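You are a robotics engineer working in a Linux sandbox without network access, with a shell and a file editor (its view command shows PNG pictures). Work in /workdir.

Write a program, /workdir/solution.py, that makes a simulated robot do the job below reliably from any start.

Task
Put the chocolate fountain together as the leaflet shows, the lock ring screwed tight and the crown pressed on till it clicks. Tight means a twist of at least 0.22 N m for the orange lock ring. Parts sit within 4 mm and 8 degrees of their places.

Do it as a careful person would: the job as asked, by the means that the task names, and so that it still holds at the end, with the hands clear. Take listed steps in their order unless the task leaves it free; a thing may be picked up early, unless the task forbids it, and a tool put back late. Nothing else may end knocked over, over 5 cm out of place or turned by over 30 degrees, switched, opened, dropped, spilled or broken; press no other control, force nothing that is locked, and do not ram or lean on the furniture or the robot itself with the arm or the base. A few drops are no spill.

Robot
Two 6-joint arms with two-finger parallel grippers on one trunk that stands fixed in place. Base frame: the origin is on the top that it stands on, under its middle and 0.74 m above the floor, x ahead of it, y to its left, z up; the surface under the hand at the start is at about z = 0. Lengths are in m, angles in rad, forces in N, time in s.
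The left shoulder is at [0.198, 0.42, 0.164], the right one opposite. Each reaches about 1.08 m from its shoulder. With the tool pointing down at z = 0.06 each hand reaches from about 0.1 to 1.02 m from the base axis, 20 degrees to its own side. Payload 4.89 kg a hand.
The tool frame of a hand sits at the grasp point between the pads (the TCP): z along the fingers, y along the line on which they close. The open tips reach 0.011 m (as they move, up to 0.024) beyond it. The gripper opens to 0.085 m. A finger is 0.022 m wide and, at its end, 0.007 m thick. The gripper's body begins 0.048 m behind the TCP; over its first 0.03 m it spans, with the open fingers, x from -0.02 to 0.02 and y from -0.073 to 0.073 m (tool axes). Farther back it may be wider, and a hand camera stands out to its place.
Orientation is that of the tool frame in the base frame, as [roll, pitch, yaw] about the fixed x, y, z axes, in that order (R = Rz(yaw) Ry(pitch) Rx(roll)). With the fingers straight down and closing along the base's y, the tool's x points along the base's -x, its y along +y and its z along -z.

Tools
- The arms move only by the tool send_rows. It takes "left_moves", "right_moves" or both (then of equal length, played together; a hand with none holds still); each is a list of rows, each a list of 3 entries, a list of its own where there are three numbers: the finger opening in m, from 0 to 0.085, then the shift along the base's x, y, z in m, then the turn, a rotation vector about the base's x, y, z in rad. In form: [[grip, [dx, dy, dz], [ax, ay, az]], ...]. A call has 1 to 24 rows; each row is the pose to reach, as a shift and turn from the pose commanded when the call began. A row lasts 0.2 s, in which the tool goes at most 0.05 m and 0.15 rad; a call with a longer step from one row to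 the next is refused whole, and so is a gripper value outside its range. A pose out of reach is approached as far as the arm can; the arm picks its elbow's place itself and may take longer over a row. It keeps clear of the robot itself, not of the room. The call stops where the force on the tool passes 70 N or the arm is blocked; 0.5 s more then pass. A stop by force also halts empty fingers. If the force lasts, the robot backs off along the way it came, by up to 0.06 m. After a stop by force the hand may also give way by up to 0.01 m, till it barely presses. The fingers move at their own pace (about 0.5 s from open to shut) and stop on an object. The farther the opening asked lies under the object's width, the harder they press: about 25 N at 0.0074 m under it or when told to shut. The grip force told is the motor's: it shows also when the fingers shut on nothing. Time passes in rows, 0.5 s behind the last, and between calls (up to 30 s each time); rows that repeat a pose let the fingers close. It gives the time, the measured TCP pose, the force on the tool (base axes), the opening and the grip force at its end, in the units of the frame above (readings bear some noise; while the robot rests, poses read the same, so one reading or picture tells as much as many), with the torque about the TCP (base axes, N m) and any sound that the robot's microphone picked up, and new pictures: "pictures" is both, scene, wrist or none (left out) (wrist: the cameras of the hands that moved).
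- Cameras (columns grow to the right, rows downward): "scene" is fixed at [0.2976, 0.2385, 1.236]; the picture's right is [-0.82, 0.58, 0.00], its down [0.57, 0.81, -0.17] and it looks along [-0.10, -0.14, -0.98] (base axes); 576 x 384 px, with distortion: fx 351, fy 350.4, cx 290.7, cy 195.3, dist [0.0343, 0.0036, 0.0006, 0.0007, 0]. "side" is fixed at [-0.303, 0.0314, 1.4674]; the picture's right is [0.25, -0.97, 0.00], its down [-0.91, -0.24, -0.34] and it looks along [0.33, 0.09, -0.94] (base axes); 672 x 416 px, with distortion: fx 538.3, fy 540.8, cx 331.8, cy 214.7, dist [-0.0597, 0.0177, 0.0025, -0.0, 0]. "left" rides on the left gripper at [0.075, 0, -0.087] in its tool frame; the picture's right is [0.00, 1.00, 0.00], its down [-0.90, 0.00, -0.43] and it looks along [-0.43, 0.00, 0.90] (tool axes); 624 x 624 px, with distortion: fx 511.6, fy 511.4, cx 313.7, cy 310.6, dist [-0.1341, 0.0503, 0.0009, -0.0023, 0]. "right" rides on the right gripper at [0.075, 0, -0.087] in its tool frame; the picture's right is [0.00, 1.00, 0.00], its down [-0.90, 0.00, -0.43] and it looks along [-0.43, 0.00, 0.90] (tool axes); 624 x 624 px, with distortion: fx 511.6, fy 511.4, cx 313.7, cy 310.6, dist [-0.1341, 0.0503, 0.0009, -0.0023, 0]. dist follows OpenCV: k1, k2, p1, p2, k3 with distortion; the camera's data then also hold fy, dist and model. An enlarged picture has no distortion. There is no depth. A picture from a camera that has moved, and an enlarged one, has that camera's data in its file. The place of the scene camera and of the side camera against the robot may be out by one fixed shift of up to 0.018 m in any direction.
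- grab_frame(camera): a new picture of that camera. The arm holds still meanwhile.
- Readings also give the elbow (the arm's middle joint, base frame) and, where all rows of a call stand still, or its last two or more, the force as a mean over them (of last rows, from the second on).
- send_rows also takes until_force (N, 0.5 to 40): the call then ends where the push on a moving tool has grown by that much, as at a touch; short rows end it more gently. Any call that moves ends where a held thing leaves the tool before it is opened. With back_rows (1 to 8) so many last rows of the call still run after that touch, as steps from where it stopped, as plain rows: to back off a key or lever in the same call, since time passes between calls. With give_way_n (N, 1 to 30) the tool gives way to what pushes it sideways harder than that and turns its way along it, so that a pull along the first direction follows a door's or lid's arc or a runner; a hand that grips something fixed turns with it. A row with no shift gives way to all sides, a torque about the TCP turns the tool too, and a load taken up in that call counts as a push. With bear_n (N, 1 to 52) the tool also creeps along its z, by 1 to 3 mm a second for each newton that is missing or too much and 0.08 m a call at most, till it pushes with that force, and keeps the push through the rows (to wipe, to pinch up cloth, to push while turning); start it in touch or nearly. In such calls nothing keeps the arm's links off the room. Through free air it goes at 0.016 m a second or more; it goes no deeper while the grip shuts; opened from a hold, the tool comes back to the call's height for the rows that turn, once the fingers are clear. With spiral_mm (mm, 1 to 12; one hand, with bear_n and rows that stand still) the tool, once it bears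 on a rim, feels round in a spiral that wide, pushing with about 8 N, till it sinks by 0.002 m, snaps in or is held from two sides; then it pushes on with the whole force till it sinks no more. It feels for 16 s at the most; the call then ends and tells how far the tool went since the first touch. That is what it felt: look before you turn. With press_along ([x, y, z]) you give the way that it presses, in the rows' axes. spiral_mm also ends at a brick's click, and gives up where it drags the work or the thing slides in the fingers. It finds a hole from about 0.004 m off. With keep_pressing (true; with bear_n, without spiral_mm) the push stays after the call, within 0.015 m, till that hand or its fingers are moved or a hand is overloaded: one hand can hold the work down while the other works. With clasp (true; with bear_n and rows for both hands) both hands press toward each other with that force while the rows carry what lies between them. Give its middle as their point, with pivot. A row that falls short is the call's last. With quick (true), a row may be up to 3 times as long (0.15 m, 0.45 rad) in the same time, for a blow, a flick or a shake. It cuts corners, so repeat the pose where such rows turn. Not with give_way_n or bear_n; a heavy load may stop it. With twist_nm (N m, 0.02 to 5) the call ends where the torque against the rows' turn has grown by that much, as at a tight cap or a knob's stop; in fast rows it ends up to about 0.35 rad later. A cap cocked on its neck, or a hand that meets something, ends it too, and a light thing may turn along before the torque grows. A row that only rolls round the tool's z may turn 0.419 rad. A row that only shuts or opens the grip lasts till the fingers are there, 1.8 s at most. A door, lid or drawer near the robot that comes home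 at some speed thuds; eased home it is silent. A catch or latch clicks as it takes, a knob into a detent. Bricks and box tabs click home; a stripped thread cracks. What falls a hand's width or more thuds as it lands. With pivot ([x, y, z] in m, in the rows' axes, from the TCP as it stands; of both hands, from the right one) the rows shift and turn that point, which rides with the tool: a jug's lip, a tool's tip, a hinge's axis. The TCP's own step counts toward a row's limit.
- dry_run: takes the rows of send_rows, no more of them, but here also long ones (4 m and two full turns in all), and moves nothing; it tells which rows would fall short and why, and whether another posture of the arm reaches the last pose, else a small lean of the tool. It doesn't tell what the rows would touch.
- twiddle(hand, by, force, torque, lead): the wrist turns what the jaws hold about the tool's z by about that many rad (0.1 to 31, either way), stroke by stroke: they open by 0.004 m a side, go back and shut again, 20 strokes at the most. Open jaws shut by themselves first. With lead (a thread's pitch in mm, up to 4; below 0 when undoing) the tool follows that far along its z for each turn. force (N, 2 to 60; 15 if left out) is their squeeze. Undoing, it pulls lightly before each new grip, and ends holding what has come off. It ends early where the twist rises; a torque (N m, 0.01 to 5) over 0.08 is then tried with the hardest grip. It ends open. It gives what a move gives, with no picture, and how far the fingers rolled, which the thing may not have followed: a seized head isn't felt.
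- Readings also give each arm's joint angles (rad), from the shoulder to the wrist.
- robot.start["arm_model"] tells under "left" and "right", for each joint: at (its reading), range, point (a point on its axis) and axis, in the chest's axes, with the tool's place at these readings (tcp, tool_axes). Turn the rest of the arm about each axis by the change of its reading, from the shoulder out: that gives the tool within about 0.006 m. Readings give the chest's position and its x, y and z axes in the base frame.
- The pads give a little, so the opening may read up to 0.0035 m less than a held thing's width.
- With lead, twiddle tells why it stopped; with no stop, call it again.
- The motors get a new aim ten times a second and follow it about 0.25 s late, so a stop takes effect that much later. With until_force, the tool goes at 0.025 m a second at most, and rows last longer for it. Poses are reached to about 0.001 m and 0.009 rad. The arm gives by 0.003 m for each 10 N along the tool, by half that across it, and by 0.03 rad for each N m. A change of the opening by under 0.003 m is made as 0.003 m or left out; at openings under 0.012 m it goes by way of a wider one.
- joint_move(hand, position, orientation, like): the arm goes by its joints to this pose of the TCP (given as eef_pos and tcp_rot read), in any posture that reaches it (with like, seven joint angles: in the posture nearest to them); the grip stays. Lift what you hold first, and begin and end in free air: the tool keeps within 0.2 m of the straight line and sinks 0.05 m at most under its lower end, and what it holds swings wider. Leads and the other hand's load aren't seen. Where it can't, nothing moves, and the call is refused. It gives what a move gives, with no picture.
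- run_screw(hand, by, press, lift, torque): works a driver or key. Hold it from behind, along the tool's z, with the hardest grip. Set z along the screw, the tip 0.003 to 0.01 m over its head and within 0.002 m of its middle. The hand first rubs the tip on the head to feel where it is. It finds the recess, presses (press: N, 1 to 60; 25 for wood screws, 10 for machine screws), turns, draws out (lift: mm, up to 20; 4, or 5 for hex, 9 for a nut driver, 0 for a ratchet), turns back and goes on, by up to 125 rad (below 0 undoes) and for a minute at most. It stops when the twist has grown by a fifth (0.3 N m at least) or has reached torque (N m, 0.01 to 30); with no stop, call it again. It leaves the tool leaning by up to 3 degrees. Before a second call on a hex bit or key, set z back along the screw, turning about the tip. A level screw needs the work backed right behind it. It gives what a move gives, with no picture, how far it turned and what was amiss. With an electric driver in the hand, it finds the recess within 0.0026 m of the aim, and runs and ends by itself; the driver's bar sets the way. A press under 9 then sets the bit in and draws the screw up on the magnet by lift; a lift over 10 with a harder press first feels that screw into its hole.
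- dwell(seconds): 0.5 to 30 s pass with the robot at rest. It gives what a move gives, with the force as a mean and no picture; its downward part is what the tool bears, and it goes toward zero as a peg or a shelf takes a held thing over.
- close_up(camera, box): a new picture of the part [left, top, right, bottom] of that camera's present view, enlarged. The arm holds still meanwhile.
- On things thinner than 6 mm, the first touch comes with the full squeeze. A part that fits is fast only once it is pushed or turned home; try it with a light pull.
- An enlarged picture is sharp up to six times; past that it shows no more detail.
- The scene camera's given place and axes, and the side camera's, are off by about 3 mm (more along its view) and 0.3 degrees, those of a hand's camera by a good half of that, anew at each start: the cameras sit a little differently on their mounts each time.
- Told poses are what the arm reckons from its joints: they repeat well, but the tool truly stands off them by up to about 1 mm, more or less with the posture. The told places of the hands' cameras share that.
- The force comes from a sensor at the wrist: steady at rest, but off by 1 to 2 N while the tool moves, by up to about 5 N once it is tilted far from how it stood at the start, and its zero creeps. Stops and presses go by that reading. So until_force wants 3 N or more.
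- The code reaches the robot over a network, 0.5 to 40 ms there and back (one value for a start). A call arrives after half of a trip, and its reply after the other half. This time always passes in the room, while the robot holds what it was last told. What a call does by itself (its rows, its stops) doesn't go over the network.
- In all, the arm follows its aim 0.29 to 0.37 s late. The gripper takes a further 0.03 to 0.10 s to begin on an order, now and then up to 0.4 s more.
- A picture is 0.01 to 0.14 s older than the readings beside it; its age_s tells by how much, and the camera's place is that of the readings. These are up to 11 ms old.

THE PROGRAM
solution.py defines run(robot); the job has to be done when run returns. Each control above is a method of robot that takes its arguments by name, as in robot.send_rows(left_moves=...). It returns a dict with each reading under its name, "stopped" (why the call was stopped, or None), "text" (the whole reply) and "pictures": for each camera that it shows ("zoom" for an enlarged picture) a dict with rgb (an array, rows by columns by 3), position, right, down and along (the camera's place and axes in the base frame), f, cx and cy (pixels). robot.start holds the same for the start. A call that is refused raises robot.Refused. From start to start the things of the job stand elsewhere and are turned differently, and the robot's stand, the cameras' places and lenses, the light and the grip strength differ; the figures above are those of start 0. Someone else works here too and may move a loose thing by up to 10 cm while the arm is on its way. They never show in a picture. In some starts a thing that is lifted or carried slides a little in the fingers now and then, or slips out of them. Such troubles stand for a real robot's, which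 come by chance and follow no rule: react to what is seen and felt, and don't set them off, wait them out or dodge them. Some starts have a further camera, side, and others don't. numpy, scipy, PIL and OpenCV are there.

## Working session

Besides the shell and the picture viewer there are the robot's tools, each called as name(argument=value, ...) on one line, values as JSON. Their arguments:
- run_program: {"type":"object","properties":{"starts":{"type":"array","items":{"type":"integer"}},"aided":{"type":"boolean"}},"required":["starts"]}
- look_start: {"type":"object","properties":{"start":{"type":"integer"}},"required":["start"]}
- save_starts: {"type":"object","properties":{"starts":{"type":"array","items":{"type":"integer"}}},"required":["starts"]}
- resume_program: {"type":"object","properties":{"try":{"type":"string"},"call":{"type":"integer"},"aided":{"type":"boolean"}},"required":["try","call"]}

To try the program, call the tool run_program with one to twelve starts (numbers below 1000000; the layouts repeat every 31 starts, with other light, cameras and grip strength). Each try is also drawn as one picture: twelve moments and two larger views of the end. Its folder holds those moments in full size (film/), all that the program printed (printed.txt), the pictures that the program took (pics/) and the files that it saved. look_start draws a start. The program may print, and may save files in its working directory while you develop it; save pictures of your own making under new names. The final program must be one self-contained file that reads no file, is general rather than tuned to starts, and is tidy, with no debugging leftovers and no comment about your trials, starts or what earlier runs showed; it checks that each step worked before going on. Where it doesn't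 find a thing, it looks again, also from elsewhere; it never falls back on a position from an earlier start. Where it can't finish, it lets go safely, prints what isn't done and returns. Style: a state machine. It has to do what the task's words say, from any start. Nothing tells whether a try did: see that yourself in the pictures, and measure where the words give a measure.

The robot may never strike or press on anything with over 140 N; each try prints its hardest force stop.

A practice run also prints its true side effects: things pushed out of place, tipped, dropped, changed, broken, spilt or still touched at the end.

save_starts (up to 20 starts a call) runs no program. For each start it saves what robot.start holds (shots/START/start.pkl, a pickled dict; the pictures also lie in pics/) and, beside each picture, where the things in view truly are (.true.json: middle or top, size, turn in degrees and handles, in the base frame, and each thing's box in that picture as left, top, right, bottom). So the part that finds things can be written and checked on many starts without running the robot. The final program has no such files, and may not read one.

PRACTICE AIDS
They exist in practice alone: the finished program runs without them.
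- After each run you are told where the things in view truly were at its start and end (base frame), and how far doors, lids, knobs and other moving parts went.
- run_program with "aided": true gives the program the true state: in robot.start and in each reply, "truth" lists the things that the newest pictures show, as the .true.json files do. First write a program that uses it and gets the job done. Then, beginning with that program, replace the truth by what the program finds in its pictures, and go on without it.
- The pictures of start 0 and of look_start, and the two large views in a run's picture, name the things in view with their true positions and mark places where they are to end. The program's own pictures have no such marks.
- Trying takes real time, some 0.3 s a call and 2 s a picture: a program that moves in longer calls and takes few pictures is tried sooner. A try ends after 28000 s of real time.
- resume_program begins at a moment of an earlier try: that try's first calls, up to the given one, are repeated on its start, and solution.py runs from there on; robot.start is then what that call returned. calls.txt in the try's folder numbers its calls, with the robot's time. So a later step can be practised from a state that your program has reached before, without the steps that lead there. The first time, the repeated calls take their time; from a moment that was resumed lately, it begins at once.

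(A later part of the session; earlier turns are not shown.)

```bash
cd /workdir && cat src/30_room.py src/40_arm.py
```

```text
# --------------------------------------------------------------------------------------- the room and paths

LEAFLET_WIDTH, LEAFLET_DEPTH = 0.42, 0.193
LEAFLET_TOP = np.array([0.153, 0.0, 0.265])     # the upper edge of its leaning face, from the lower one
CLUTTER_HEIGHT = 0.16       # nothing loose on the table is taller


@dataclass
class Room:
    """What an arm has to keep clear of, apart from itself."""
    other_arm: tuple            # its capsules
    posts: np.ndarray           # upright cylinders on the table: x, y, radius, height
    leaflet: Pose               # the middle of its lower edge, x pointing away from the robot; or None
    bounds: np.ndarray          # the least and the greatest x and y

    def gaps(self, centres, radii):
        """The least gap (n,) between spheres and the things on the table or the walls."""
        gap = np.minimum(centres[..., :2] - self.bounds[0], self.bounds[1] - centres[..., :2]).min(axis=-1)
        if len(self.posts):
            beside = length(centres[..., None, :2] - self.posts[:, :2]) - self.posts[:, 2]
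            above = centres[..., None, 2] - self.posts[:, 3]
            outside = np.hypot(np.maximum(beside, 0), np.maximum(above, 0))
            gap = np.minimum(gap, (outside + np.minimum(np.maximum(beside, above), 0)).min(axis=-1))
        if self.leaflet is not None:
            x, y, z = np.moveaxis(self.leaflet.inward(centres), -1, 0)
            face = (z * LEAFLET_TOP[0] - x * LEAFLET_TOP[2]) / length(LEAFLET_TOP)
            sides = [face, -x, x - LEAFLET_DEPTH, z - LEAFLET_TOP[2], np.abs(y) - LEAFLET_WIDTH / 2]
            gap = np.minimum(gap, np.max(sides, axis=0) - 0.008)
        return (gap - radii).min(axis=1)

    def spare(self, spheres, mast, other_arm, things):
        """The room (n,) that spheres have beyond these margins."""
        return np.min([gaps_to_capsules(*spheres, MAST) - mast, gaps_to_capsules(*spheres, self.other_arm) - other_arm,
                       self.gaps(*spheres) - things], axis=0)


class Planner:
    """Tells how much room one arm has in given postures, and finds paths between them."""

    LINK_MARGIN = 0.033
    SHUN = 0.15                 # the joints keep this far from a shunned posture

    def __init__(self, kinematics, shunned, room, hand_room, opening, load=None):
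        """The hand's room lacks those things that the hand is meant to work on."""
        self.kinematics, self.shunned, self.room, self.hand_room = kinematics, shunned, room, hand_room
        self.hand = hand_spheres(opening)
        self.load = np.zeros((0, 4)) if load is None else load

    def clearance(self, q):
        """The room to spare (n,) beyond the needed margins; below zero, a posture is not allowed."""
        spare = np.full(len(q), -1.0)
        valid = np.flatnonzero(~np.isnan(q[:, 0]))
        for first in range(0, len(valid), 400):
            rows = valid[first:first + 400]
            spare[rows] = self._clearance(q[rows])
        return spare

    def _clearance(self, q):
        places, axes, own = self.kinematics.forward(q)
        hand, load = ((places[:, None] + np.einsum("nij,kj->nki", axes, spheres[:, :3]), spheres[:, 3])
                      for spheres in (self.hand, self.load))
        wrist = beads(own, [6, 7], 5)
        links = beads(own, [2, 3, 4, 5], 7)
        gaps = [gaps_to_capsules(*hand, own, [0, 3, 4]) - 0.03,
                gaps_to_capsules(*hand, own, [1]) - 0.045,
                gaps_to_capsules(*hand, own, [2]) - 0.022,
                gaps_to_capsules(*wrist, own, slice(0, 4)) - 0.045,
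                (hand[0][..., 2] - hand[1])[:, hand[1] > 0.015].min(axis=1) - 0.008,
                (wrist[0][..., 2] - wrist[1]).min(axis=1) - 0.045]
        gaps += [self.hand_room.spare(hand, mast=0.008, other_arm=0.048, things=0.005),
                 self.room.spare(wrist, mast=0.035, other_arm=0.052, things=0.03),
                 self.room.spare(links, mast=0.045, other_arm=0.052, things=self.LINK_MARGIN)]
        gaps += [0.1 * (length(q - posture) - self.SHUN) for posture in self.shunned]
        if len(self.load):
            gaps += [gaps_to_capsules(*load, own, slice(0, 5)) - 0.02,
                     self.hand_room.spare(load, mast=0.0, other_arm=0.02, things=0.004)]
        return np.min(gaps, axis=0)

    def clearance_of(self, poses):
        return self.clearance(self.kinematics.solve_poses(poses))

    def barred(self, a, b):
        """Does something by the arm's foot keep its shoulder from swinging between the postures a and b?"""
        headings = np.arange(-np.pi, np.pi, 0.03)
        shoulders = beads(self.kinematics.forward(np.outer(headings, np.eye(6)[0]))[2], [2], 7)
        blocked = headings[self.room.gaps(*shoulders) < self.LINK_MARGIN - 0.001]
        low, high = np.minimum(a[..., 0], b[..., 0]) + 0.1, np.maximum(a[..., 0], b[..., 0]) - 0.1
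        return np.searchsorted(blocked, low) < np.searchsorted(blocked, high)

    def _upright_leg(self, q, height):
        """The postures on the way straight up from q to a height."""
        places, axes, _ = self.kinematics.forward(q[None])
        rise = height - places[0, 2]
        if rise < 0.005:
            return q[None]
        steps = np.linspace(0, rise, int(rise / 0.012) + 2)[1:, None]
        leg = self.kinematics.solve(places + steps * UP, np.repeat(axes, len(steps), axis=0))
        return np.unwrap(np.vstack([q, leg]), axis=0)

    @staticmethod
    def _swing(a, b):
        weight = np.array([1.0, 1.0, 1.0, 0.6, 0.6, 0.3])
        return np.linspace(a, b, int(np.max(np.abs(b - a) * weight) / 0.025) + 2)

    def _lowest(self, q):
        places, axes, _ = self.kinematics.forward(q)
        spheres = np.vstack([self.hand, self.load])
        return (places[:, None, 2] + axes[:, 2] @ spheres[:, :3].T - spheres[:, 3]).min(axis=1)

    def route(self, start, goal):
        """Postures (n, 6) that lead up from start, across and down to goal; or None."""
        if self.barred(start, goal):
            return None
        ends = np.array([start, goal])
        near_ends = np.minimum(self.clearance(ends) - 0.003, 0.0)
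        top = self.kinematics.forward(ends)[0][:, 2].max()
        legs = []
        for height in [top] + [h for h in (0.16, 0.22, 0.28, 0.34, 0.4, 0.46, 0.52) if h > top + 0.02]:
            up, down = self._upright_leg(start, height), self._upright_leg(goal, height)
            if self.clearance(up).min() >= near_ends[0] and self.clearance(down).min() >= near_ends[1]:
                legs.append((up, down))
        legs.append((start[None], goal[None]))
        for wanted in (0.02, 0.0):
            for up, down in legs:
                across = self._swing(up[-1], down[-1])
                if self._passable(across, wanted):
                    return np.vstack([up, across, down[::-1]])
        for via in self._detours(start, goal):
            for up, down in legs[::-2]:
                first, second = self._swing(up[-1], via), self._swing(via, down[-1])
                if self._passable(first, 0.0) and self._passable(second, 0.0):
                    return np.vstack([up, first, second, down[::-1]])
        return None

    def _passable(self, q, wanted):
        """Is there the wanted room all along? Close to its ends a swing may be as tight and low as they are."""
        places = self.kinematics.forward(q)[0]
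        gone = np.stack([length(places - places[end]) + 0.1 * np.abs(q - q[end]).max(axis=1) for end in (0, -1)])
        lowest = self._lowest(q)
        if np.any(lowest < np.minimum(CLUTTER_HEIGHT + 0.015, (lowest[[0, -1], None] - 0.03 + 0.5 * gone).min(axis=0))):
            return False
        spare = self.clearance(q)
        return np.all(spare >= np.minimum(wanted, (spare[[0, -1], None] - 0.004 + 0.1 * gone).min(axis=0)))

    def _detours(self, start, goal):
        """Free postures to pass through, those that lengthen the way least first."""
        spread = np.array([0.7, 0.4, 0.4, 0.5, 0.4, 0.8])
        q = (start + goal) / 2 + spread * np.random.default_rng(0).normal(size=(500, 6))
        q = self.kinematics.solve(*self.kinematics.forward(q)[:2])
        q = q[self.clearance(q) > 0.02]
        return q[np.argsort(length(q - start) + length(q - goal))][:40]


# ------------------------------------------------------------------------------------------------------ an arm

class Setback(Exception):
    """A step did not go as meant."""


class FellShort(Setback):
    """An arm did not get to where it was sent."""


@dataclass
class Hold:
    """A part between the fingers."""
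    part: Part
    pose: Pose                  # its pose in the tool frame
    rest: Pose                  # the pose in which it is to be put down, were that at the origin

    def spheres(self):
        """Spheres (x, y, z, radius) that cover the part, in the tool frame."""
        solid = self.part.solid
        if solid.slender:
            radius = solid.radius
            centres = np.linspace(radius, solid.height - radius, 9)[:, None] * UP
        else:
            radius = solid.height / 2
            centres = (solid.radius - 0.7 * radius) * circle(16) + radius * UP
        return np.column_stack([self.pose.outward(centres), np.full(len(centres), radius)])

    def tool_for(self, foot, yaw):
        """The tool pose, with this heading, that holds the part as it would rest on a point."""
        tool = self.rest.carry(self.pose.inverse)
        return Pose(foot, turn((yaw - np.arctan2(-tool.R[0, 1], tool.R[1, 1])) * UP)).carry(tool)

    def shortfall(self):
        """How far above its seat a tier has to be let go, lest the hand meet the top of the column."""
        if self.part.mouth < COLUMN.seat + COLUMN.solid.height - MM:
            return 0.0
        outline = np.concatenate(np.linspace(UNDERSIDE[:-1], UNDERSIDE[1:], 30))
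        points = self.pose.inward(np.insert(outline, 1, 0.0, axis=1))
        lowest = points[length(points[:, :2]) < 0.016, 2].min(initial=1.0)
        return max(self.part.mouth + 3 * MM - lowest - self.part.seat, 0.0)


def camera_of(picture):
    axes = np.stack([picture["right"], picture["down"], picture["along"]], axis=1)
    return Pose(np.array(picture["position"], float), Rotation.from_matrix(axes).as_matrix())


class Arm:
    """One arm with its fingers and its camera."""

    ROW_SHIFT, ROW_TURN, ROW_TIME, ROWS = 0.043, 0.125, 0.2, 24
    COARSE = 4                  # masks are worked out for every so many pixels

    def __init__(self, robot, name):
        self.robot, self.name = robot, name
        self.reply = robot.start
        self.kinematics = Kinematics(robot.start["arm_model"][name])
        self.grip = FULL_OPENING
        self.hold = None
        self.sounds = ""
        self.shunned = []           # postures that it has failed to get to
        picture = robot.start["pictures"][name]
        self.lens = Lens(picture)
        self.mount = self.pose.relate(camera_of(picture))
        self.calibrated = False
        rows, columns = np.mgrid[tuple(slice(self.COARSE / 2 - 0.5, size, self.COARSE) for size in self.lens.shape)]
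        self.rays = self.lens.rays(np.column_stack([columns.ravel(), rows.ravel()])).reshape(*rows.shape, 3)

    def read(self, what):
        return np.array(self.reply[f"{self.name}_{what}"], float)

    @property
    def pose(self):
        return Pose(self.read("eef_pos"), Rotation.from_euler("xyz", self.read("tcp_rot")).as_matrix())

    @property
    def joints(self):
        return Kinematics.six(self.read("joint angles"))

    @property
    def opening(self):
        return float(np.clip(self.read("grip_width"), 0, FULL_OPENING))

    @property
    def yaw(self):
        across = self.pose.R[:, 1]
        return np.arctan2(-across[0], across[1])

    @property
    def held_pose(self):
        return self.pose.carry(self.hold.pose)

    def grips(self, width):
        """Is something of this width between the shut fingers?"""
        return self.opening > width - 0.005

    def way_to(self, pose):
        """How far the joint that turns most has to turn to reach the pose."""
        return np.abs(self.kinematics.solve_poses([pose]) - self.joints).max()

    def handiest(self, poses, costs):
        """The poses of finite cost, the cheap and near ones first."""
        costs = costs + 0.06 * np.nan_to_num(np.abs(self.kinematics.solve_poses(poses) - self.joints)).sum(axis=1)
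        return [poses[i] for i in np.argsort(costs) if costs[i] < np.inf]

    def send(self, rows, **options):
        """Send rows of (shift, turn). Tells why the call was stopped, if it was."""
        moves = [[self.grip, np.round(shift, 5).tolist(), np.round(spin, 5).tolist()] for shift, spin in rows]
        self.reply = self.robot.send_rows(**{f"{self.name}_moves": moves}, **options)
        self.sounds += str(self.reply.get("heard") or "")
        return self.reply["stopped"]

    def stand(self, rows, **options):
        return self.send([(np.zeros(3), np.zeros(3))] * rows, **options)

        self.grip = float(np.clip(opening, 0, FULL_OPENING))
        self.stand(2)

    def follow(self, poses, pace=1.0, **options):
        """Go through the poses in turn, starting and ending gently. Tells why it was stopped, if it was."""
        poses = [self.pose] + poses
        places = np.array([pose.p for pose in poses])
        axes = Rotation.from_matrix([pose.R for pose in poses])
        legs = np.maximum(length(np.diff(places, axis=0)) / self.ROW_SHIFT,
                          (axes[1:] * axes[:-1].inv()).magnitude() / self.ROW_TURN)
        gone = np.r_[0, np.cumsum(legs / pace + 1e-6)]
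        ends = np.linspace(0, gone[-1], int(gone[-1] / (self.ROWS - 4)) + 2)
        for begin, end in zip(ends, ends[1:]):
            count = int(end - begin) + (3 if end - begin > 0.5 else 1)
            speeds = np.minimum(np.minimum(np.arange(1, count + 1), np.arange(count, 0, -1)), 2)
            marks = np.minimum(begin + (end - begin) * np.cumsum(speeds) / speeds.sum(), end)
            start = self.pose
            shifts = np.column_stack([np.interp(marks, gone, places[:, i]) for i in range(3)]) - start.p
            spins = (Slerp(gone, axes)(marks) * Rotation.from_matrix(start.R).inv()).as_rotvec()
            stopped = self.send(zip(shifts, spins), **options)
            if stopped:
                return stopped
            aim = Pose(start.p + shifts[-1], turn(spins[-1]) @ start.R)
            if length(self.pose.p - aim.p) > 0.008 or self.pose.angle_to(aim) > 0.05:
                self.shun(aim)
                raise FellShort(f"the {self.name} arm fell short of its aim")
        return None

    def shun(self, aim):
        """Remember that the arm could not go on toward this pose."""
        way = np.nan_to_num(self.kinematics.solve_poses([aim])[0] - self.joints)
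        self.shunned.append(self.joints + Planner.SHUN * unit(way))

    def move(self, poses, pace=1.0):
        """Follow poses through free air."""
        stopped = self.follow(poses, pace)
        if stopped:
            raise Setback(f"the {self.name} arm was stopped: {stopped}")

    def rise(self, height, pace):
        """Go straight up by a height, or as far as the arm gets."""
        poses = [self.pose.raised(rise) for rise in np.linspace(0, height, 11)[1:]]
        reachable = np.isfinite(self.kinematics.solve_poses(poses)[:, 0]).cumprod().sum()
        if reachable:
            with suppress(FellShort):
                self.move(poses[:reachable], pace)

    def descend(self, pose, speed, force):
        """Lower the open fingers round something, touching nothing."""
        if self.feel(pose, speed, force):
            self.shun(pose)
            raise Setback("the fingers touched something on their way down")

    def feel(self, pose, speed, force):
        """Go slowly to a pose, or till a touch. Tells whether there was one."""
        stopped = self.follow([pose], speed * self.ROW_TIME / self.ROW_SHIFT, until_force=force)
        if stopped and "as was asked" not in stopped:
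            raise Setback(f"the {self.name} arm was stopped: {stopped}")
        return bool(stopped)

    def unshaded(self):
        """The mask of those pixels that neither the fingers nor what they hold can hide."""
        shade = np.zeros(self.lens.shape, np.uint8)
        for corners in finger_blocks(self.opening):
            pixels = self.lens.project(self.mount.inward(corners))
            cv2.fillConvexPoly(shade, cv2.convexHull(np.round(pixels).astype(np.int32)), 1)
        shade[[0, -1]] = shade[:, [0, -1]] = 1
        return cv2.dilate(shade, np.ones((7, 7))) == 0

    def enlarged(self, coarse_mask):
        """A mask over the camera's rays as one over its pixels, with a margin."""
        mask = cv2.dilate(coarse_mask.reshape(self.rays.shape[:2]).astype(np.uint8), np.ones((3, 3)))
        return cv2.resize(mask, self.lens.shape[::-1], interpolation=cv2.INTER_NEAREST) > 0

    def past_load(self):
        """The mask of those pixels that look past, or through the bore of, the part in the hand."""
        if self.hold is None:
            return np.ones(self.lens.shape, bool)
        camera = self.hold.pose.relate(self.mount)
        far = camera.outward(0.4 * self.rays.reshape(-1, 3))
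        pieces = [self.hold.part.solid.blocks(camera.p, piece) for piece in np.array_split(far, 12)]
        return ~self.enlarged(np.concatenate(pieces))

    def view(self, clear):
        """The picture of the last reply."""
        return View(self.lens, self.pose.carry(self.mount), self.reply["pictures"][self.name]["rgb"], clear)

    def gazing(self, point, distance, yaw, slant):
        """The tool pose from which the camera looks at a point, slanting forward from the vertical."""
        axes = tool_axes(yaw, slant - GAZE)
        return Pose(point - distance * tool_axes(yaw, slant)[:, 2] - axes @ self.mount.p, axes)
```

```bash
cd /workdir && cat src/50_table.py src/55_search.py
```

```text
# ------------------------------------------------------------------------------------- what is on the table

SIGHT = 0.76                # up to this distance a hand's camera tells the parts apart


class TableMap:
    """Which cells of the table top the cameras have seen from near enough, and which were bare."""

    CELL = 0.01

    def __init__(self):
        x, y = np.meshgrid(np.arange(-0.15, 1.0, self.CELL), np.arange(-1.0, 1.1, self.CELL), indexing="ij")
        self.points = np.stack([x, y, 0 * x], axis=-1)
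        self.work_area = (1.0 * ((x > 0) & (x < 0.62) & (y > -0.55) & (y < 0.72))
                          + 0.25 * ((x > -0.08) & (x < 0.8) & (y > -0.65) & (y < 0.85)))
        self.searched = np.zeros(x.shape, bool)
        self.bare = np.zeros(x.shape, bool)

    def note(self, view):
        pixels = view.project(self.points)
        self.bare |= pick(view.clear & view.colours["table"], pixels)
        well_inside = cv2.erode(view.clear.astype(np.uint8), np.ones((31, 31))) > 0
        self.searched |= pick(well_inside, pixels) & (length(self.points - view.camera.p) < SIGHT)

    def at(self, layer, points):
        return pick(layer.T, (points[..., :2] - self.points[0, 0, :2]) / self.CELL)

    def solid_patches(self):
        """The middles of the patches of bare table that are too big to be specks."""
        return self.points[cv2.erode(self.bare.astype(np.uint8), np.ones((5, 5))) > 0]

    def find_leaflet(self, views):
        """The leaflet's pose, from where the lower and side edges of its face stand out against the table; or None."""
        ahead, across, _ = np.eye(3)
        lower, side = np.linspace(-0.2, 0.2, 12)[:, None] * across, np.linspace(0.1, 0.65, 12)[:, None] * LEAFLET_TOP
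        edges = np.array([lower, side + LEAFLET_WIDTH / 2 * across, side - LEAFLET_WIDTH / 2 * across])
        inward = 0.011 * np.array([ahead, -across, across])[:, None]
        places = self.points[np.all(np.abs(self.points[..., :2] - [0.55, 0]) < [0.25, 0.6], axis=-1)]
        yaws = np.radians(np.arange(-36, 37, 2))
        shares = np.zeros((len(yaws), len(places), 3))
        for share, yaw in zip(shares, yaws):
            on, off = (places[:, None, None] + (edges + way * inward) @ turn(yaw * UP).T for way in (1, -1))
            possible = self.at(self.bare, 2 * on[:, 0] - off[:, 0]).sum(axis=1) < 2
            stands_out = table_shows = False
            for view in views:
                table = view.clear & view.colours["table"]
                inside, outside = view.project(on[possible]), view.project(off[possible])
                stands_out |= pick(view.clear & ~table, inside) & pick(table, outside)
                table_shows |= pick(table, inside)
            share[possible] = np.mean(stands_out - 3.0 * table_shows, axis=2)
        merits = np.minimum(shares[..., 0], shares[..., 1:].max(axis=2)) + 0.2 * shares.sum(axis=2)
        if merits.max() < 0.6:
            return None
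        best_yaws, best_places = np.nonzero(merits > merits.max() - 0.05)
        return Pose(places[best_places].mean(axis=0), turn(yaws[best_yaws].mean() * UP))


class Workplace:
    """Both arms and what is known of the things round them."""

    # Joint angles that keep an arm out of the way: turned outward, or else drawn up high.
    BERTHS = np.array([[np.radians(heading), -0.15, elbow, elbow - 0.15, np.pi / 2, 0.0]
                       for elbow, headings in ((1.55, (-50, -35, -70)), (1.0, (-20, -90, -5, 15, 35, 50))) for heading in headings])

    def __init__(self, robot):
        self.robot = robot
        self.arms = [Arm(robot, "left"), Arm(robot, "right")]
        self.table = TableMap()
        self.leaflet = None
        self.places = {}            # the poses of the loose parts and of the base
        self.fallen = set()         # parts that have slipped out of the fingers
        self.fitted = [BASE]
        self.berths = {}
        reached = np.vstack([self.spheres_of(arm, arm.joints)[0] for arm in self.arms])[:, :2]
        self.bounds = np.array([[-1.0, reached[:, 1].min() - 0.12], reached.max(axis=0) + 0.06])
        self.bounds = np.array([np.minimum(self.bounds[0], [-1.0, -0.72]), np.maximum(self.bounds[1], [0.72, 0.65])])

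    def other(self, arm):
        return self.arms[1 - self.arms.index(arm)]

    @staticmethod
    def spheres_of(arm, joints):
        """Centres and radii of spheres that cover an arm's links and its hand."""
        places, axes, capsules = arm.kinematics.forward(joints[None])
        centres, radii = beads(capsules, list(range(8)), 7)
        hand = hand_spheres(arm.opening)
        return np.vstack([centres[0], places + hand[:, :3] @ axes[0].T]), np.r_[radii, hand[:, 3]]

    def screens(self, arm, joints):
        """Spheres that can block the view of an arm in this posture: its links, the other arm and the mast."""
        mast = beads(MAST, list(range(6)), 24)
        own = beads(arm.kinematics.forward(joints[None])[2], list(range(5)), 9)
        centres, radii = self.spheres_of(self.other(arm), self.other(arm).joints)
        return np.vstack([mast[0][0], own[0][0], centres]), np.r_[mast[1], own[1], radii]

    def on_fountain(self, pose):
        return length(flat(pose.p - self.places[BASE].p)) < 0.02

    def posts(self, without=()):
        """Upright cylinders (x, y, radius, height) that cover the fountain and the loose parts."""
        posts = []
        for part, pose in self.places.items():
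            if part in without:
                continue
            if pose.lean > 0.3:
                spots = pose.outward(np.linspace(0, part.solid.height, 8)[:, None] * UP)
                posts += [(x, y, part.solid.radius, z + part.solid.radius) for x, y, z in spots]
            else:
                posts += [(*pose.p[:2], radius, height + (piece.seat if part is BASE else pose.p[2]))
                          for piece in (self.fitted if part is BASE else [part]) for radius, height in piece.solid.steps]
        return np.array(posts)

    def planner(self, arm, without=(), hold=None, opening=None, other_parked=False):
        """A planner for the arm as it is, or with another load or opening, or with the other arm parked."""
        other = self.other(arm)
        places, axes, links = other.kinematics.forward((self.berths[other] if other_parked else other.joints)[None])
        hand = hand_spheres(other.opening)
        if other.hold is not None:
            hand = np.vstack([hand, other.hold.spheres()])
        balls = (places + hand[:, :3] @ axes[0].T)[None]
        capsules = tuple(np.hstack(both) for both in zip(links, (balls, balls, hand[:, 3])))
        hold = hold or arm.hold
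        rooms = [Room(capsules, self.posts(left_out), self.leaflet, self.bounds) for left_out in ((), without)]
        opening = arm.opening if opening is None else opening
        return Planner(arm.kinematics, arm.shunned, *rooms, opening, hold and hold.spheres())

    def path(self, arm, goal):
        """Tool poses that lead the arm to the goal, or None."""
        joints = arm.kinematics.solve_poses([goal])[0]
        route = None if np.isnan(joints[0]) else self.planner(arm).route(arm.joints, joints)
        if route is None:
            return None
        places, axes, _ = arm.kinematics.forward(route)
        return [Pose(*pose) for pose in zip(places[1:-1], axes[1:-1])] + [goal]

    def travel(self, arm, goals):
        """Take the arm to the first of the goals that there is a way to, and tell which that is."""
        for goal in goals:
            path = self.path(arm, goal)
            if path:
                arm.move(path)
                return goal
        raise Setback(f"the {arm.name} arm finds no way")

    def foreseen(self, part, done=False):
        """The workplace as it will be when a part's turn has come, or when it is done."""
        later = copy(self)
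        later.fitted = LEAFLET_ORDER[:LEAFLET_ORDER.index(part) + done]
        later.places = {other: pose for other, pose in self.places.items() if other not in later.fitted[1:]}
        return later

    def free_berths(self, arm):
        """The berths that the arm has a way to, and that the fountain will not grow into."""
        now, later = self.planner(arm), self.foreseen(CROWN, done=True).planner(arm)
        free = np.minimum(now.clearance(self.BERTHS), later.clearance(self.BERTHS)) > 0.002
        return (joints for joints in self.BERTHS[free] if now.route(arm.joints, joints) is not None)

    def choose_berths(self):
        for arm in self.arms:
            self.berths[arm] = next(self.free_berths(arm), arm.joints)

    def berthings(self):
        """Set the berths in each of the possible ways in turn, the best first."""
        self.choose_berths()
        yield
        for berths in zip_longest(*(islice(self.free_berths(arm), 1, None) for arm in self.arms)):
            self.berths.update({arm: berth for arm, berth in zip(self.arms, berths) if berth is not None})
            yield

    def park(self, arm):
        if np.abs(self.berths[arm] - arm.joints).max() > 0.05:
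            places, axes, _ = arm.kinematics.forward(self.berths[arm][None])
            self.travel(arm, [Pose(places[0], axes[0])])

    def park_both(self):
        """One arm may have to make way before the other can get to its best berth."""
        for arm in self.arms + self.arms[:1]:
            self.choose_berths()
            self.park(arm)

    def look(self, arm):
        """A new view from the arm's camera. The part in its hand counts as hiding what is behind it."""
        arm.stand(1, pictures="wrist")
        camera = arm.pose.carry(arm.mount)
        robot_parts = screened(camera.p, camera.outward(arm.rays.reshape(-1, 3)), *self.screens(arm, arm.joints))
        view = arm.view(arm.unshaded() & arm.past_load() & ~arm.enlarged(robot_parts))
        self.table.note(view)
        return view

    def visible_shares(self, arm, poses, points, weights, margin=1):
        """Which share of the weighted points the camera would see from each tool pose; 0 if it can't go there."""
        joints = arm.kinematics.solve_poses(poses)
        clear = cv2.erode((arm.unshaded() & arm.past_load()).astype(np.uint8), np.ones((margin, margin))) > 0
        shares = np.zeros(len(poses))
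        for i in np.flatnonzero(self.planner(arm).clearance(joints) > 0.005):
            camera = poses[i].carry(arm.mount)
            shown = np.flatnonzero(pick(clear, arm.lens.project(camera.inward(points))) & (length(points - camera.p) < SIGHT))
            shares[i] = weights[shown][~screened(camera.p, points[shown], *self.screens(arm, joints[i]))].sum()
        return shares / weights.sum()

    def overlook(self, wanted, earlier):
        """Take a view from high up that shows much of the wanted cells of the table, from elsewhere than the earlier."""
        points, weights = (layer[::3, ::3][wanted[::3, ::3] > 0] for layer in (self.table.points, wanted))
        offers = []
        for arm in self.arms:
            poses = [arm.gazing(np.array([x, y, 0.0]), 0.56, yaw, slant)
                     for x in (0.1, 0.25, 0.4, 0.55) for y in np.arange(-0.5, 0.7, 0.165)
                     for yaw in np.arange(8) * np.pi / 4 for slant in (0.0, 0.35)]
            poses = [pose for pose in poses if all(length(pose.outward(arm.mount.p) - view.camera.p) > 0.08
                                                   for view in earlier)]
            shares = self.visible_shares(arm, poses, points, weights, 33)
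            offers += [(share / (1 + 0.08 * arm.way_to(pose)), arm, pose) for share, pose in zip(shares, poses) if share > 0]
        view = self.look_from_best(offers)
        if view is None:
            raise Setback("no camera gets to where it is needed")
        return view

    def look_from_best(self, offers):
        """A view from the best of the offered (merit, arm, tool pose) that there is a way to; or None."""
        for _, arm, pose in sorted(offers, key=lambda offer: -offer[0])[:12]:
            path = self.path(arm, pose)
            if path:
                arm.move(path)
                return self.look(arm)
        return None

    def update_bounds(self):
        """Walls may stand right behind the table's edges; to the right there is some more room."""
        patches = self.table.solid_patches()[:, :2]
        if len(patches):
            self.bounds[0, 1] = min(self.bounds[0, 1], patches[:, 1].min() - 0.15)
            self.bounds[1] = np.maximum(self.bounds[1], patches.max(axis=0) + 0.03)


# ------------------------------------------------------------------------------------------- finding the parts

class Search:
    """Looks over the table with both hands' cameras for the parts whose places are not known."""

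    LIKELY, SURE = 0.7, 1.12
    VIEWS = 10

    def __init__(self, shop):
        self.shop = shop
        self.offers = []        # (part, match) for what the views have shown so far
        self.ruled_out = []

    @property
    def missing(self):
        shop = self.shop
        return [part for part in LEAFLET_ORDER if part not in shop.places and part not in shop.fitted[1:]]

    def run(self, interest, least):
        """Take at least so many views of the interesting cells, and go on till nothing is missing."""
        shop, table = self.shop, self.shop.table
        table.searched[:] = False
        views = []
        while len(views) < self.VIEWS:
            views.append(shop.overlook(interest * np.where(table.searched, 0.02, 1.0), views))
            shop.update_bounds()
            self.collect(views[-1])
            if len(views) >= least:
                shop.leaflet = shop.leaflet or table.find_leaflet(views)
                if shop.leaflet or len(views) >= 2 * least:
                    self.settle()
                    if not self.missing:
                        return
        raise Setback("can't find the " + ", ".join(part.name for part in self.missing))

    def collect(self, view):
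        table = self.shop.table
        cells = table.points[(length(table.points - view.camera.p) < SIGHT) & (table.work_area > 0)]
        for part in self.missing:
            matches = [match for floor in part.floors for match in view.scan(part, Pose(floor * UP), cells)[:3]]
            if part.solid.slender:
                matches += view.scan_lying(part, cells)[:2]
            if part in self.shop.fallen:
                tumbled = [match for rest in part.tumbles for match in view.scan(part, rest, cells)]
                matches += sorted(tumbled, key=merit_of, reverse=True)[:4]
            self.offers += [(part, view.locate_resting(part, match.pose)) for match in matches]

    def settle(self):
        """Take the best offers first. A doubtful one is checked from close by."""
        places = self.shop.places
        self.offers.sort(key=lambda offer: -offer[1].merit)
        while self.offers and self.offers[0][1].merit > self.LIKELY:
            part, match = self.offers.pop(0)
            middle = part.solid.middle(match.pose)
            taken = any(length(flat(middle - other.solid.middle(pose))) < other.solid.radius + 0.5 * part.solid.radius
                        for other, pose in places.items())
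            if part in places or taken or any(part is p and length(middle - m) < 0.008 for p, m in self.ruled_out):
                continue
            if match.merit < self.SURE or part in self.shop.fallen:
                match = self.check(part, match.pose)
            if match.merit > FOUND:
                places[part] = match.pose
            else:
                self.ruled_out.append((part, middle))

    def check(self, part, pose):
        """Match a part anew in a slanting view from close by."""
        middle = part.solid.middle(pose)
        points = middle + (part.solid.radius + 0.01) * circle(8)
        offers = []
        for arm in self.shop.arms:
            poses = [arm.gazing(middle, distance, yaw, slant) for yaw in np.arange(12) * np.pi / 6
                     for distance, slant in ((0.33, 0.45), (0.36, 0.25), (0.44, 0.4))]
            poses = [tool for tool in poses if tool.p[2] > CLUTTER_HEIGHT + 0.04]
            shares = self.shop.visible_shares(arm, poses, points, np.ones(len(points)))
            offers += [(share - length(tool.p - middle) - 0.05 * arm.way_to(tool), arm, tool)
                       for share, tool in zip(shares, poses) if share > 0.5]
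        view = self.shop.look_from_best(offers)
        if view is None:
            return Match(pose)
        guesses = [pose]
        if part.tumbles and part in self.shop.fallen:
            guesses += [rest.shifted(flat(middle)) for rest in [ORIGIN] + part.tumbles]
        if part.solid.slender and pose.lies:
            guesses.append(pose.carry(part.solid.upside_down))
        return max((view.locate_resting(part, guess) for guess in guesses), key=merit_of)
```

```bash
cd /workdir && cat src/60_grips.py src/70_measure.py
```

```text
# ---------------------------------------------------------------------------------------------- choosing grips

HOVER = 0.085               # a part is measured from this far above its grip
GAPS = (0.012, 0.006)       # the open fingers leave this much room on each side of a part; less where it is tight
YAWS = np.arange(24) * np.pi / 12


@dataclass
class Grip:
    """A way to hold a part: the tool's pose in the part's own axes, free to be turned about the part's axis."""
    part: Part
    tool: Pose
    width: float
    cost: float = 0.0
    gap: float = GAPS[0]
    rest: Pose = ORIGIN         # how the part is put down

    @staticmethod
    def standing(part, tilt):
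        """The pads' lower corner goes as low as it may. The part's axis crosses the tips' edge near that corner."""
        axes, side, tip = tool_axes(0.0, tilt), np.copysign(1.0, tilt), fingertip(part.grip_width)
        inset = min(PAD_HALF_WIDTH, 2.5 * MM / max(abs(np.sin(tilt)), 0.01))
        corner, crossing = (axes @ [side * (PAD_HALF_WIDTH - along), 0, tip] for along in (0, inset))
        grip = Grip(part, Pose(np.array([-crossing[0], 0, part.grip_low - corner[2]]), axes), part.grip_width)
        grip.cost = 2 * (tilt - (0.1 if part.solid.slender else -0.15)) ** 2 + 80 * grip.hold.shortfall()
        return grip

    @staticmethod
    def lying(part, tilt, middle):
        """The pads go down to just above the table, and touch the part round the height middle of its axis."""
        width = 2 * part.solid.widest(middle - PAD_HALF_WIDTH, middle + PAD_HALF_WIDTH)
        axes, side = tool_axes(0.0, tilt), np.copysign(1.0, tilt)
        pad = (square(1, 0.05)[:, [0, 2, 1]] * [PAD_HALF_WIDTH, 0, 0.018] + (fingertip(width) - 0.018) * UP) @ axes.T
        depth = part.solid.lying(np.eye(3)[0]).outward(middle * UP)[2] - 2.5 * MM
        across = side * (depth - (side * pad[:, 0]).max())
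        touching = pad[np.abs(pad[:, 0] + across) < MM]
        return Grip(part, Pose(np.array([across, 0, middle - touching[:, 2].mean()]), axes), width, (abs(tilt) - 0.9) ** 2)

    @staticmethod
    def overturned(tilt):
        """The pads take an upside-down crown by its collar, to lay it on its side."""
        collar = Grip.standing(replace(CROWN, grip_width=0.0316, grip_low=0.0135), tilt)
        return Grip(CROWN, CROWN.solid.upside_down.relate(collar.tool), collar.width, (tilt + 0.9) ** 2).laying()

    def laying(self):
        """The same grip, for putting the part down on its side."""
        rests = [self.part.solid.lying(side * np.eye(3)[0]) for side in (-1, 1)]
        return replace(self, rest=min(rests, key=lambda rest: rest.carry(self.tool).axis[2]))

    @property
    def hold(self):
        return Hold(self.part, self.tool.inverse, self.rest)

    @property
    def opening(self):
        return min(self.width + 2 * self.gap, FULL_OPENING)

    def tool_poses(self, place):
        """The tool poses of this grip on the part at a place. The fingers close level and come from above."""
        if not place.lies:
            return [Pose(place.p, turn(yaw * place.axis) @ place.R).carry(self.tool) for yaw in YAWS]
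        across = unit(np.cross(UP, place.axis))
        poses = [Pose(place.p, np.column_stack([np.cross(y, place.axis), y, place.axis])).carry(self.tool)
                 for y in (across, -across)]
        return [pose for pose in poses if pose.axis[2] < 0]


def grips_for(part, place):
    """The grips that lead on from a place: an overturned crown is laid on its side, all else is held upright."""
    if place.stands:
        return [Grip.standing(part, tilt) for tilt in np.radians([-42, -37, -28, -18, -9, 0, 9, 20, 30, 38])]
    if not place.lies:
        return [Grip.overturned(tilt) for tilt in np.radians([-60, -55, 42, 47])]
    if not part.solid.slender:
        return [Grip.standing(part, tilt) for tilt in np.radians([-52, -45, 38, 45])]
    middle = 0.073 if part is COLUMN else 0.145
    return [Grip.lying(part, tilt, middle) for tilt in np.radians([-80, -70, -60, -52, 38, 45, 52, 60])]


def grips_to_shift(part):
    """The grips with which a lying part is laid down elsewhere."""
    middles = part.solid.height * np.array([0.25, 0.5, 0.7] if part.solid.slender else [0.7])
    return [Grip.lying(part, tilt, middle).laying()
            for tilt in np.radians([-110, -90, -70, 70, 90, 110]) for middle in middles]


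def straight_up(height):
    return np.outer([0, 0.5, 1], height * UP)


@dataclass
class Plan:
    """Which arm takes a part with which grip, and where it takes it."""
    arm: Arm
    grip: Grip
    tool: Pose                  # the tool's pose when it takes the part
    put: Pose                   # and when it puts it down
    spot: np.ndarray = None     # a place on the table, if the part can't go to the fountain in one move


class Chooser:
    """Finds the plan that brings a part to the fountain with the most room to spare."""

    def __init__(self, shop, part):
        self.shop, self.part = shop, part

    @staticmethod
    def cramp(planner, poses, shifts):
        """For each tool pose a cost for the lack of room at these shifts from it; infinite if it won't do."""
        spare = np.min([planner.clearance_of([pose.shifted(shift) for pose in poses]) for shift in shifts], axis=0)
        return np.where(spare > 0, np.clip(1 - spare / 0.025, 0, 1) ** 2, np.inf)

    def clutter(self, grip, poses, place):
        """A cost for bringing the hand low over things that are none of the fountain's parts."""
        hand = hand_spheres(grip.opening)
        centres = np.array([pose.outward(hand[:, :3]) for pose in poses])
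        strange = ~self.shop.table.at(self.shop.table.bare, centres)
        for part, pose in {**self.shop.places, self.part: place}.items():
            foot, top = flat(pose.p), flat(pose.outward(part.solid.height * UP))
            strange &= segment_distance(centres * [1, 1, 0], foot[None], top[None])[..., 0] > part.solid.radius + 0.015
        return (strange * np.clip(0.11 - centres[..., 2] + hand[:, 3], 0, None)).sum(axis=1) * 8

    def lift(self, place):
        """The shifts that lift the part from its place: out of a hole, off the fountain, or from under the mast."""
        part = self.part
        height = max(HOVER, part.mouth + 0.02 - place.p[2]) if self.shop.on_fountain(place) else HOVER
        first = 0.035 * (place.axis if place.stands else UP)
        away = flat(place.p) - [min(place.p[0], 0.05), 0, 0]
        aside = flat(first) + unit(away) * max(part.solid.radius + 0.055 - length(away), 0.0)
        return [first, 0.04 * UP + aside, height * UP + aside]

    def take_costs(self, arm, grip, place):
        """Tool poses that take the part from a place, and their costs."""
        poses = grip.tool_poses(place)
        handled = [self.part, BASE] if self.shop.on_fountain(place) else [self.part]
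        empty, loaded = (self.shop.planner(arm, handled, hold, opening, other_parked=True)
                         for hold, opening in ((None, grip.opening), (grip.hold, grip.width)))
        cramp = np.maximum(self.cramp(empty, poses, straight_up(HOVER)),
                           self.cramp(loaded, poses, self.lift(place)[1:]))
        return poses, cramp + self.clutter(grip, poses, place)

    def put_costs(self, arm, hold, spot=None):
        """Tool poses that put the part on the fountain, or on a spot of the table, and their costs."""
        part = self.part
        foot = spot if spot is not None else self.shop.places[BASE].p + (part.seat + hold.shortfall()) * UP
        poses = [hold.tool_for(foot, yaw) for yaw in YAWS]
        rise = max(part.mouth + 0.02 - foot[2], HOVER) if spot is None else HOVER
        shop, handled = (self.shop.foreseen(part, done=True), [BASE]) if spot is None else (self.shop, [part])
        planner = shop.planner(arm, handled, hold, part.grip_width + 2 * GAPS[0], other_parked=True)
        return poses, self.cramp(planner, poses, straight_up(rise))

    def takings(self, place, grips=None):
        """(arm, grip, tool poses, costs) for each grip with which an arm can take the part from a place."""
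        takings = []
        for arm in self.shop.arms:
            for wide in grips or grips_for(self.part, place):
                for grip in (wide, replace(wide, gap=GAPS[1], cost=wide.cost + 0.5)):
                    poses, costs = self.take_costs(arm, grip, place)
                    if np.isfinite(costs).any():
                        takings.append((arm, grip, poses, costs))
                        break
        return takings

    def options(self, takings, spot, from_here):
        """Plans for all ways on to the fountain or to a spot, the best first."""
        options = []
        for arm, grip, takes, take_costs in takings:
            puts, put_costs = self.put_costs(arm, grip.hold, spot)
            before, after = (np.nan_to_num(arm.kinematics.solve_poses(poses)) for poses in (takes, puts))
            costs = take_costs[:, None] + put_costs + 0.06 * np.abs(before[:, None] - after).sum(axis=2)
            costs += 0.03 * np.abs(before - arm.joints).sum(axis=1)[:, None] + grip.cost + 0.2 * (not arm.calibrated)
            barred = self.shop.planner(arm, [self.part]).barred
            costs[barred(before[:, None], after) | from_here & barred(arm.joints, after)] = np.inf
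            options += [(row.min(), Plan(arm, grip, take, puts[row.argmin()], spot))
                        for take, row in zip(takes, costs) if row.min() < np.inf]
        return [plan for _, plan in sorted(options, key=lambda option: option[0])]

    def plans(self, takings, spot=None, from_here=True):
        """Good plans for which the arm has a way from the part to the goal, and from where it is to the part."""
        options = self.options(takings, spot, from_here)
        for plan in options[:4] + options[4::max(len(options) // 8, 1)]:
            arm, grip = plan.arm, plan.grip
            rise = HOVER if spot is not None else self.part.mouth + 0.02 - plan.put.carry(grip.hold.pose).p[2]
            lift = self.lift(plan.tool.carry(grip.hold.pose))[-1]
            over_part, lifted, over_goal = arm.kinematics.solve_poses(
                [plan.tool.raised(HOVER), plan.tool.shifted(lift), plan.put.raised(rise)])
            there = self.shop.planner(arm, opening=grip.opening, other_parked=True)
            onward = self.shop.planner(arm, [self.part], grip.hold, grip.width, other_parked=True)
            if onward.route(lifted, over_goal) is not None and (
                    not from_here or there.route(arm.joints, over_part) is not None):
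                yield plan

    def free_spots(self, radius):
        """Bare places on the table with more than this radius of room, the most central first."""
        table = self.shop.table
        spots = table.points[::5, ::5][table.work_area[::5, ::5] > 0.5]
        spots = spots[table.at(table.bare, spots[:, None] + (radius + 0.015) * square(1, 0.4)).all(axis=1)]
        posts = self.shop.posts([self.part])
        room = (length(spots[:, None, :2] - posts[:, :2]) - posts[:, 2]).min(axis=1) - radius
        order = np.argsort(length(spots - [0.35, 0.05, 0]) - 2 * np.minimum(room, 0.08))
        return spots[order][room[order] > 0.025]

    def ready(self, place):
        """Can the part go to the fountain from a place as it rests there? All but the auger have to stand."""
        return place.stands or self.part is AUGER

    def direct(self, from_here=True):
        """A plan that takes the part straight to the fountain, or None."""
        place = self.shop.places[self.part]
        for _ in self.shop.berthings() if self.ready(place) else ():
            for plan in self.plans(self.takings(place), None, from_here):
                return plan
        return None

    def goes_on_from(self, place):
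        """Can the part be brought to the fountain from a place, or at least be stood up if it lies there?"""
        return any(self.plans(self.takings(place), None if self.ready(place) else flat(place.p), from_here=False))

    def to_spot(self, grips, radius):
        """A plan that takes the part with one of the grips to a spot from where it can go on at its turn, or None."""
        later = Chooser(self.shop.foreseen(self.part), self.part)
        for _ in self.shop.berthings():
            takings = self.takings(self.shop.places[self.part], grips)
            for spot in self.free_spots(radius)[:20] if takings else ():
                for plan in islice(self.plans(takings, spot), 1):
                    if later.goes_on_from(plan.put.carry(plan.grip.hold.pose)):
                        return plan
        return None

    def by_way_of_spot(self):
        """A plan that stands the part on a better spot, or else shifts it there as it lies; or None."""
        part, place = self.part, self.shop.places[self.part]
        plan = None if part is AUGER else self.to_spot(grips_for(part, place), part.solid.radius)
        if plan is None and place.lies:
            plan = self.to_spot(grips_to_shift(part), max(part.solid.radius, part.solid.height / 2))
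        return plan


def next_plan(shop):
    """The plan for the part whose turn it is. Before the fountain grows, parts that it would cut off are moved."""
    for part in LEAFLET_ORDER[2:] if shop.fitted == [BASE] else ():
        if part in shop.places and not Chooser(shop.foreseen(part), part).direct(from_here=False):
            plan = Chooser(shop, part).by_way_of_spot()
            if plan:
                return plan
    chooser = Chooser(shop, LEAFLET_ORDER[len(shop.fitted)])
    plan = chooser.direct() or chooser.by_way_of_spot()
    if plan is None:
        del shop.places[chooser.part]
        for arm in shop.arms:
            arm.shunned.clear()
        raise Setback("no arm can bring it to the fountain from where it was seen")
    return plan


# --------------------------------------------------------------------------------------- measuring from close by

def views_all_round(shop, arm, middle, least_distance):
    """Up to four views of a point, from near and far, with the hand turned differently for each."""
    poses = [arm.gazing(middle, least_distance + more, yaw, slant)
             for yaw in YAWS for more, slant in ((0.0, 0.35), (0.09, 0.2), (0.04, 0.65))]
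    usable = np.flatnonzero(shop.visible_shares(arm, poses, middle + 0.04 * circle(8), np.ones(8)) > 0.7)
    usable = usable[np.argsort(arm.kinematics.solve_poses(poses)[usable, 5])]
    for count, sector in enumerate(np.array_split(usable, 4)):
        ranks = np.abs(np.arange(len(sector)) - len(sector) / 2) + len(sector) * (sector % 3 != count % 2)
        path = next(filter(None, (shop.path(arm, poses[i]) for i in sector[np.argsort(ranks)][:3])), None)
        if path:
            arm.move(path)
            yield shop.look(arm)


def calibrate(shop, arm):
    """Find how the camera truly sits on its hand, from views of the fountain with the hand turned all round.

    The unknown errors are those of the fountain's place, of the camera's place and of the camera's axes.
    """
    height, place = stacked(shop.fitted).solid.height, shop.places[BASE]
    middle = place.p + max(height - 0.06, 0.07) * UP
    expected = np.array([10, 10, 0.7, 1.5, 1.5, 1.5, 3, 3, 3]) * MM
    sightings = [(view.camera, match_fountain(shop, view, shop.fitted, 3 * MM * np.eye(3)))
                 for view in views_all_round(shop, arm, middle, 0.19 + height - middle[2])]
    good = [(camera, match) for camera, match in sightings if match.merit > FOUND]
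    if 2 * len(good) < len(sightings):
        if shop.fitted == [BASE]:
            del shop.places[BASE]
        raise Setback(f"the {arm.name} camera does not see the fountain")
    effects, misses = [np.diag(0.4 * MM / expected)], [np.zeros(9)]
    for camera, match in good:
        effects.append(np.hstack([np.eye(3), -camera.R, np.cross(middle - camera.p, camera.R.T).T]))
        misses.append(match.pose.p - flat(place.p))
    errors = np.linalg.lstsq(np.vstack(effects), np.concatenate(misses), rcond=None)[0]
    shop.places[BASE] = Pose(flat(place.p + errors[:3]))
    arm.mount = arm.mount.carry(Pose(errors[3:6], turn(errors[6:])))
    arm.calibrated = True


def measure_hold(arm):
    """Match the part in the hand in the last picture. It may have slid along the pads and turned between them."""
    part, pose, view = arm.hold.part, arm.held_pose, arm.view(arm.unshaded())
    x, y, z = arm.pose.R.T
    sideways = np.cross(y, pose.axis)
    by_its_rim = part is CROWN              # then it can also rock from side to side
    pivot = part.solid.height if by_its_rim else pose.inward(arm.pose.outward(0.01 * UP))[2]
    shifts, turns = np.array([x, z, 0.15 * y]) * MM, np.array([0.015 * y, (0.1 if by_its_rim else 0.003) * sideways])

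    def swung(pose, axis, most):
        hinge = pose.outward(pivot * UP)
        angles = np.arange(0, most, 1.2 * MM / max(part.solid.radius, part.solid.height))
        spins = [turn(angle * axis) for angle in np.r_[angles, -angles[1:]]]
        return [Pose(hinge + spin @ (pose.p - hinge), spin @ pose.R) for spin in spins]

    poses = swung(pose, sideways, 0.22) if by_its_rim else [pose]
    unmoved = view.locate(part.solid, part.colour, poses, 0.4 * shifts, 0.4 * turns, pivot, reach=0.7 * MM)
    poses = swung(unmoved.pose if by_its_rim else pose, y, 0.3)
    moved = view.locate(part.solid, part.colour, poses, 3 * shifts, 3 * turns, pivot, reach=0.01)
    return unmoved.unless(moved, 0.06 if moved.doubt < 0.8 * MM else 0.25)


def match_fountain(shop, view, parts, shifts):
    """Match the fountain that these parts make. If it turns out to stand elsewhere, that is a setback."""
    fountain, place = stacked(parts), shop.places[BASE]
    match = view.locate(fountain.solid, fountain.colour, [place], shifts)
    if match.edges < 0.55:
        elsewhere = view.locate(fountain.solid, fountain.colour, [place], shifts, reach=0.11)
        if elsewhere.edges > match.edges + 0.2 and elsewhere.merit > FOUND:
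            match = elsewhere
    if match.edges > 0.5 and length(flat(match.pose.p - place.p)) > 0.012:
        shop.places[BASE] = Pose(flat(match.pose.p))
        raise Setback("the fountain has moved")
    return match


def sight_fountain(shop, view, parts):
    """Update the fountain's place from a view. Tells whether it showed well enough for that."""
    match = match_fountain(shop, view, parts, np.diag([2, 2, 0.3]) * MM)
    clear = match.edges > 0.55 and match.doubt < 0.8 * MM
    if clear:
        shop.places[BASE] = Pose(flat(match.pose.p))
    return clear


def measure_fitted(shop, view, part):
    """Match a part that is expected on the fountain: in its seat, leaning there, or hanging somewhere above it."""
    if not sight_fountain(shop, view, shop.fitted + [part]):
        sight_fountain(shop, view, shop.fitted)
    seat = shop.places[BASE].raised(part.seat)
    freedom = np.diag([0.4, 0.4, 2]) * MM, 0.015 * np.eye(3)[:2]
    rises = np.arange(0, part.mouth - part.seat + 0.004, 1.5 * MM)
    guesses = [[seat.raised(rise) for rise in some] for some in np.array_split(rises, 6)]
    if part is AUGER:
        guesses.append([Pose.along(seat.p, UP + slope) for slope in square(0.12, 0.01) if length(slope) < 0.12])
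    matches = [view.fit(part.solid, part.colour, seat.raised(rise), *freedom) for rise in (0, 0.003, 0.006)]
    matches += [view.locate(part.solid, part.colour, poses, *freedom, reach=1.5 * MM) for poses in guesses]
    return max(matches, key=merit_of)


def side_views(shop, arm, part):
    """Slanting views of the part's seat, from up to three sides in turn."""
    middle = shop.places[BASE].p + (part.seat + 0.6 * part.solid.height) * UP
    points = np.vstack([middle + part.solid.radius * circle(8) + rise * part.solid.height * UP for rise in (-0.4, 0.4)])
    poses = [arm.gazing(middle, distance, yaw, slant) for yaw in YAWS for distance, slant in ((0.26, 0.8), (0.28, 0.55))]
    merits = shop.visible_shares(arm, poses, points, np.ones(len(points)))
    merits = np.where(merits > 0.5, merits + [0.5 * pose.axis[2] - 0.15 * arm.way_to(pose) for pose in poses], -np.inf)
    for _ in range(3):
        view = shop.look_from_best([(merit, arm, pose) for merit, pose in zip(merits, poses) if merit > -np.inf])
        if view is None:
            raise Setback(f"the {arm.name} camera does not get round the fountain")
        yield view
        merits -= [length(pose.p - arm.pose.p) < 0.1 for pose in poses]
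```

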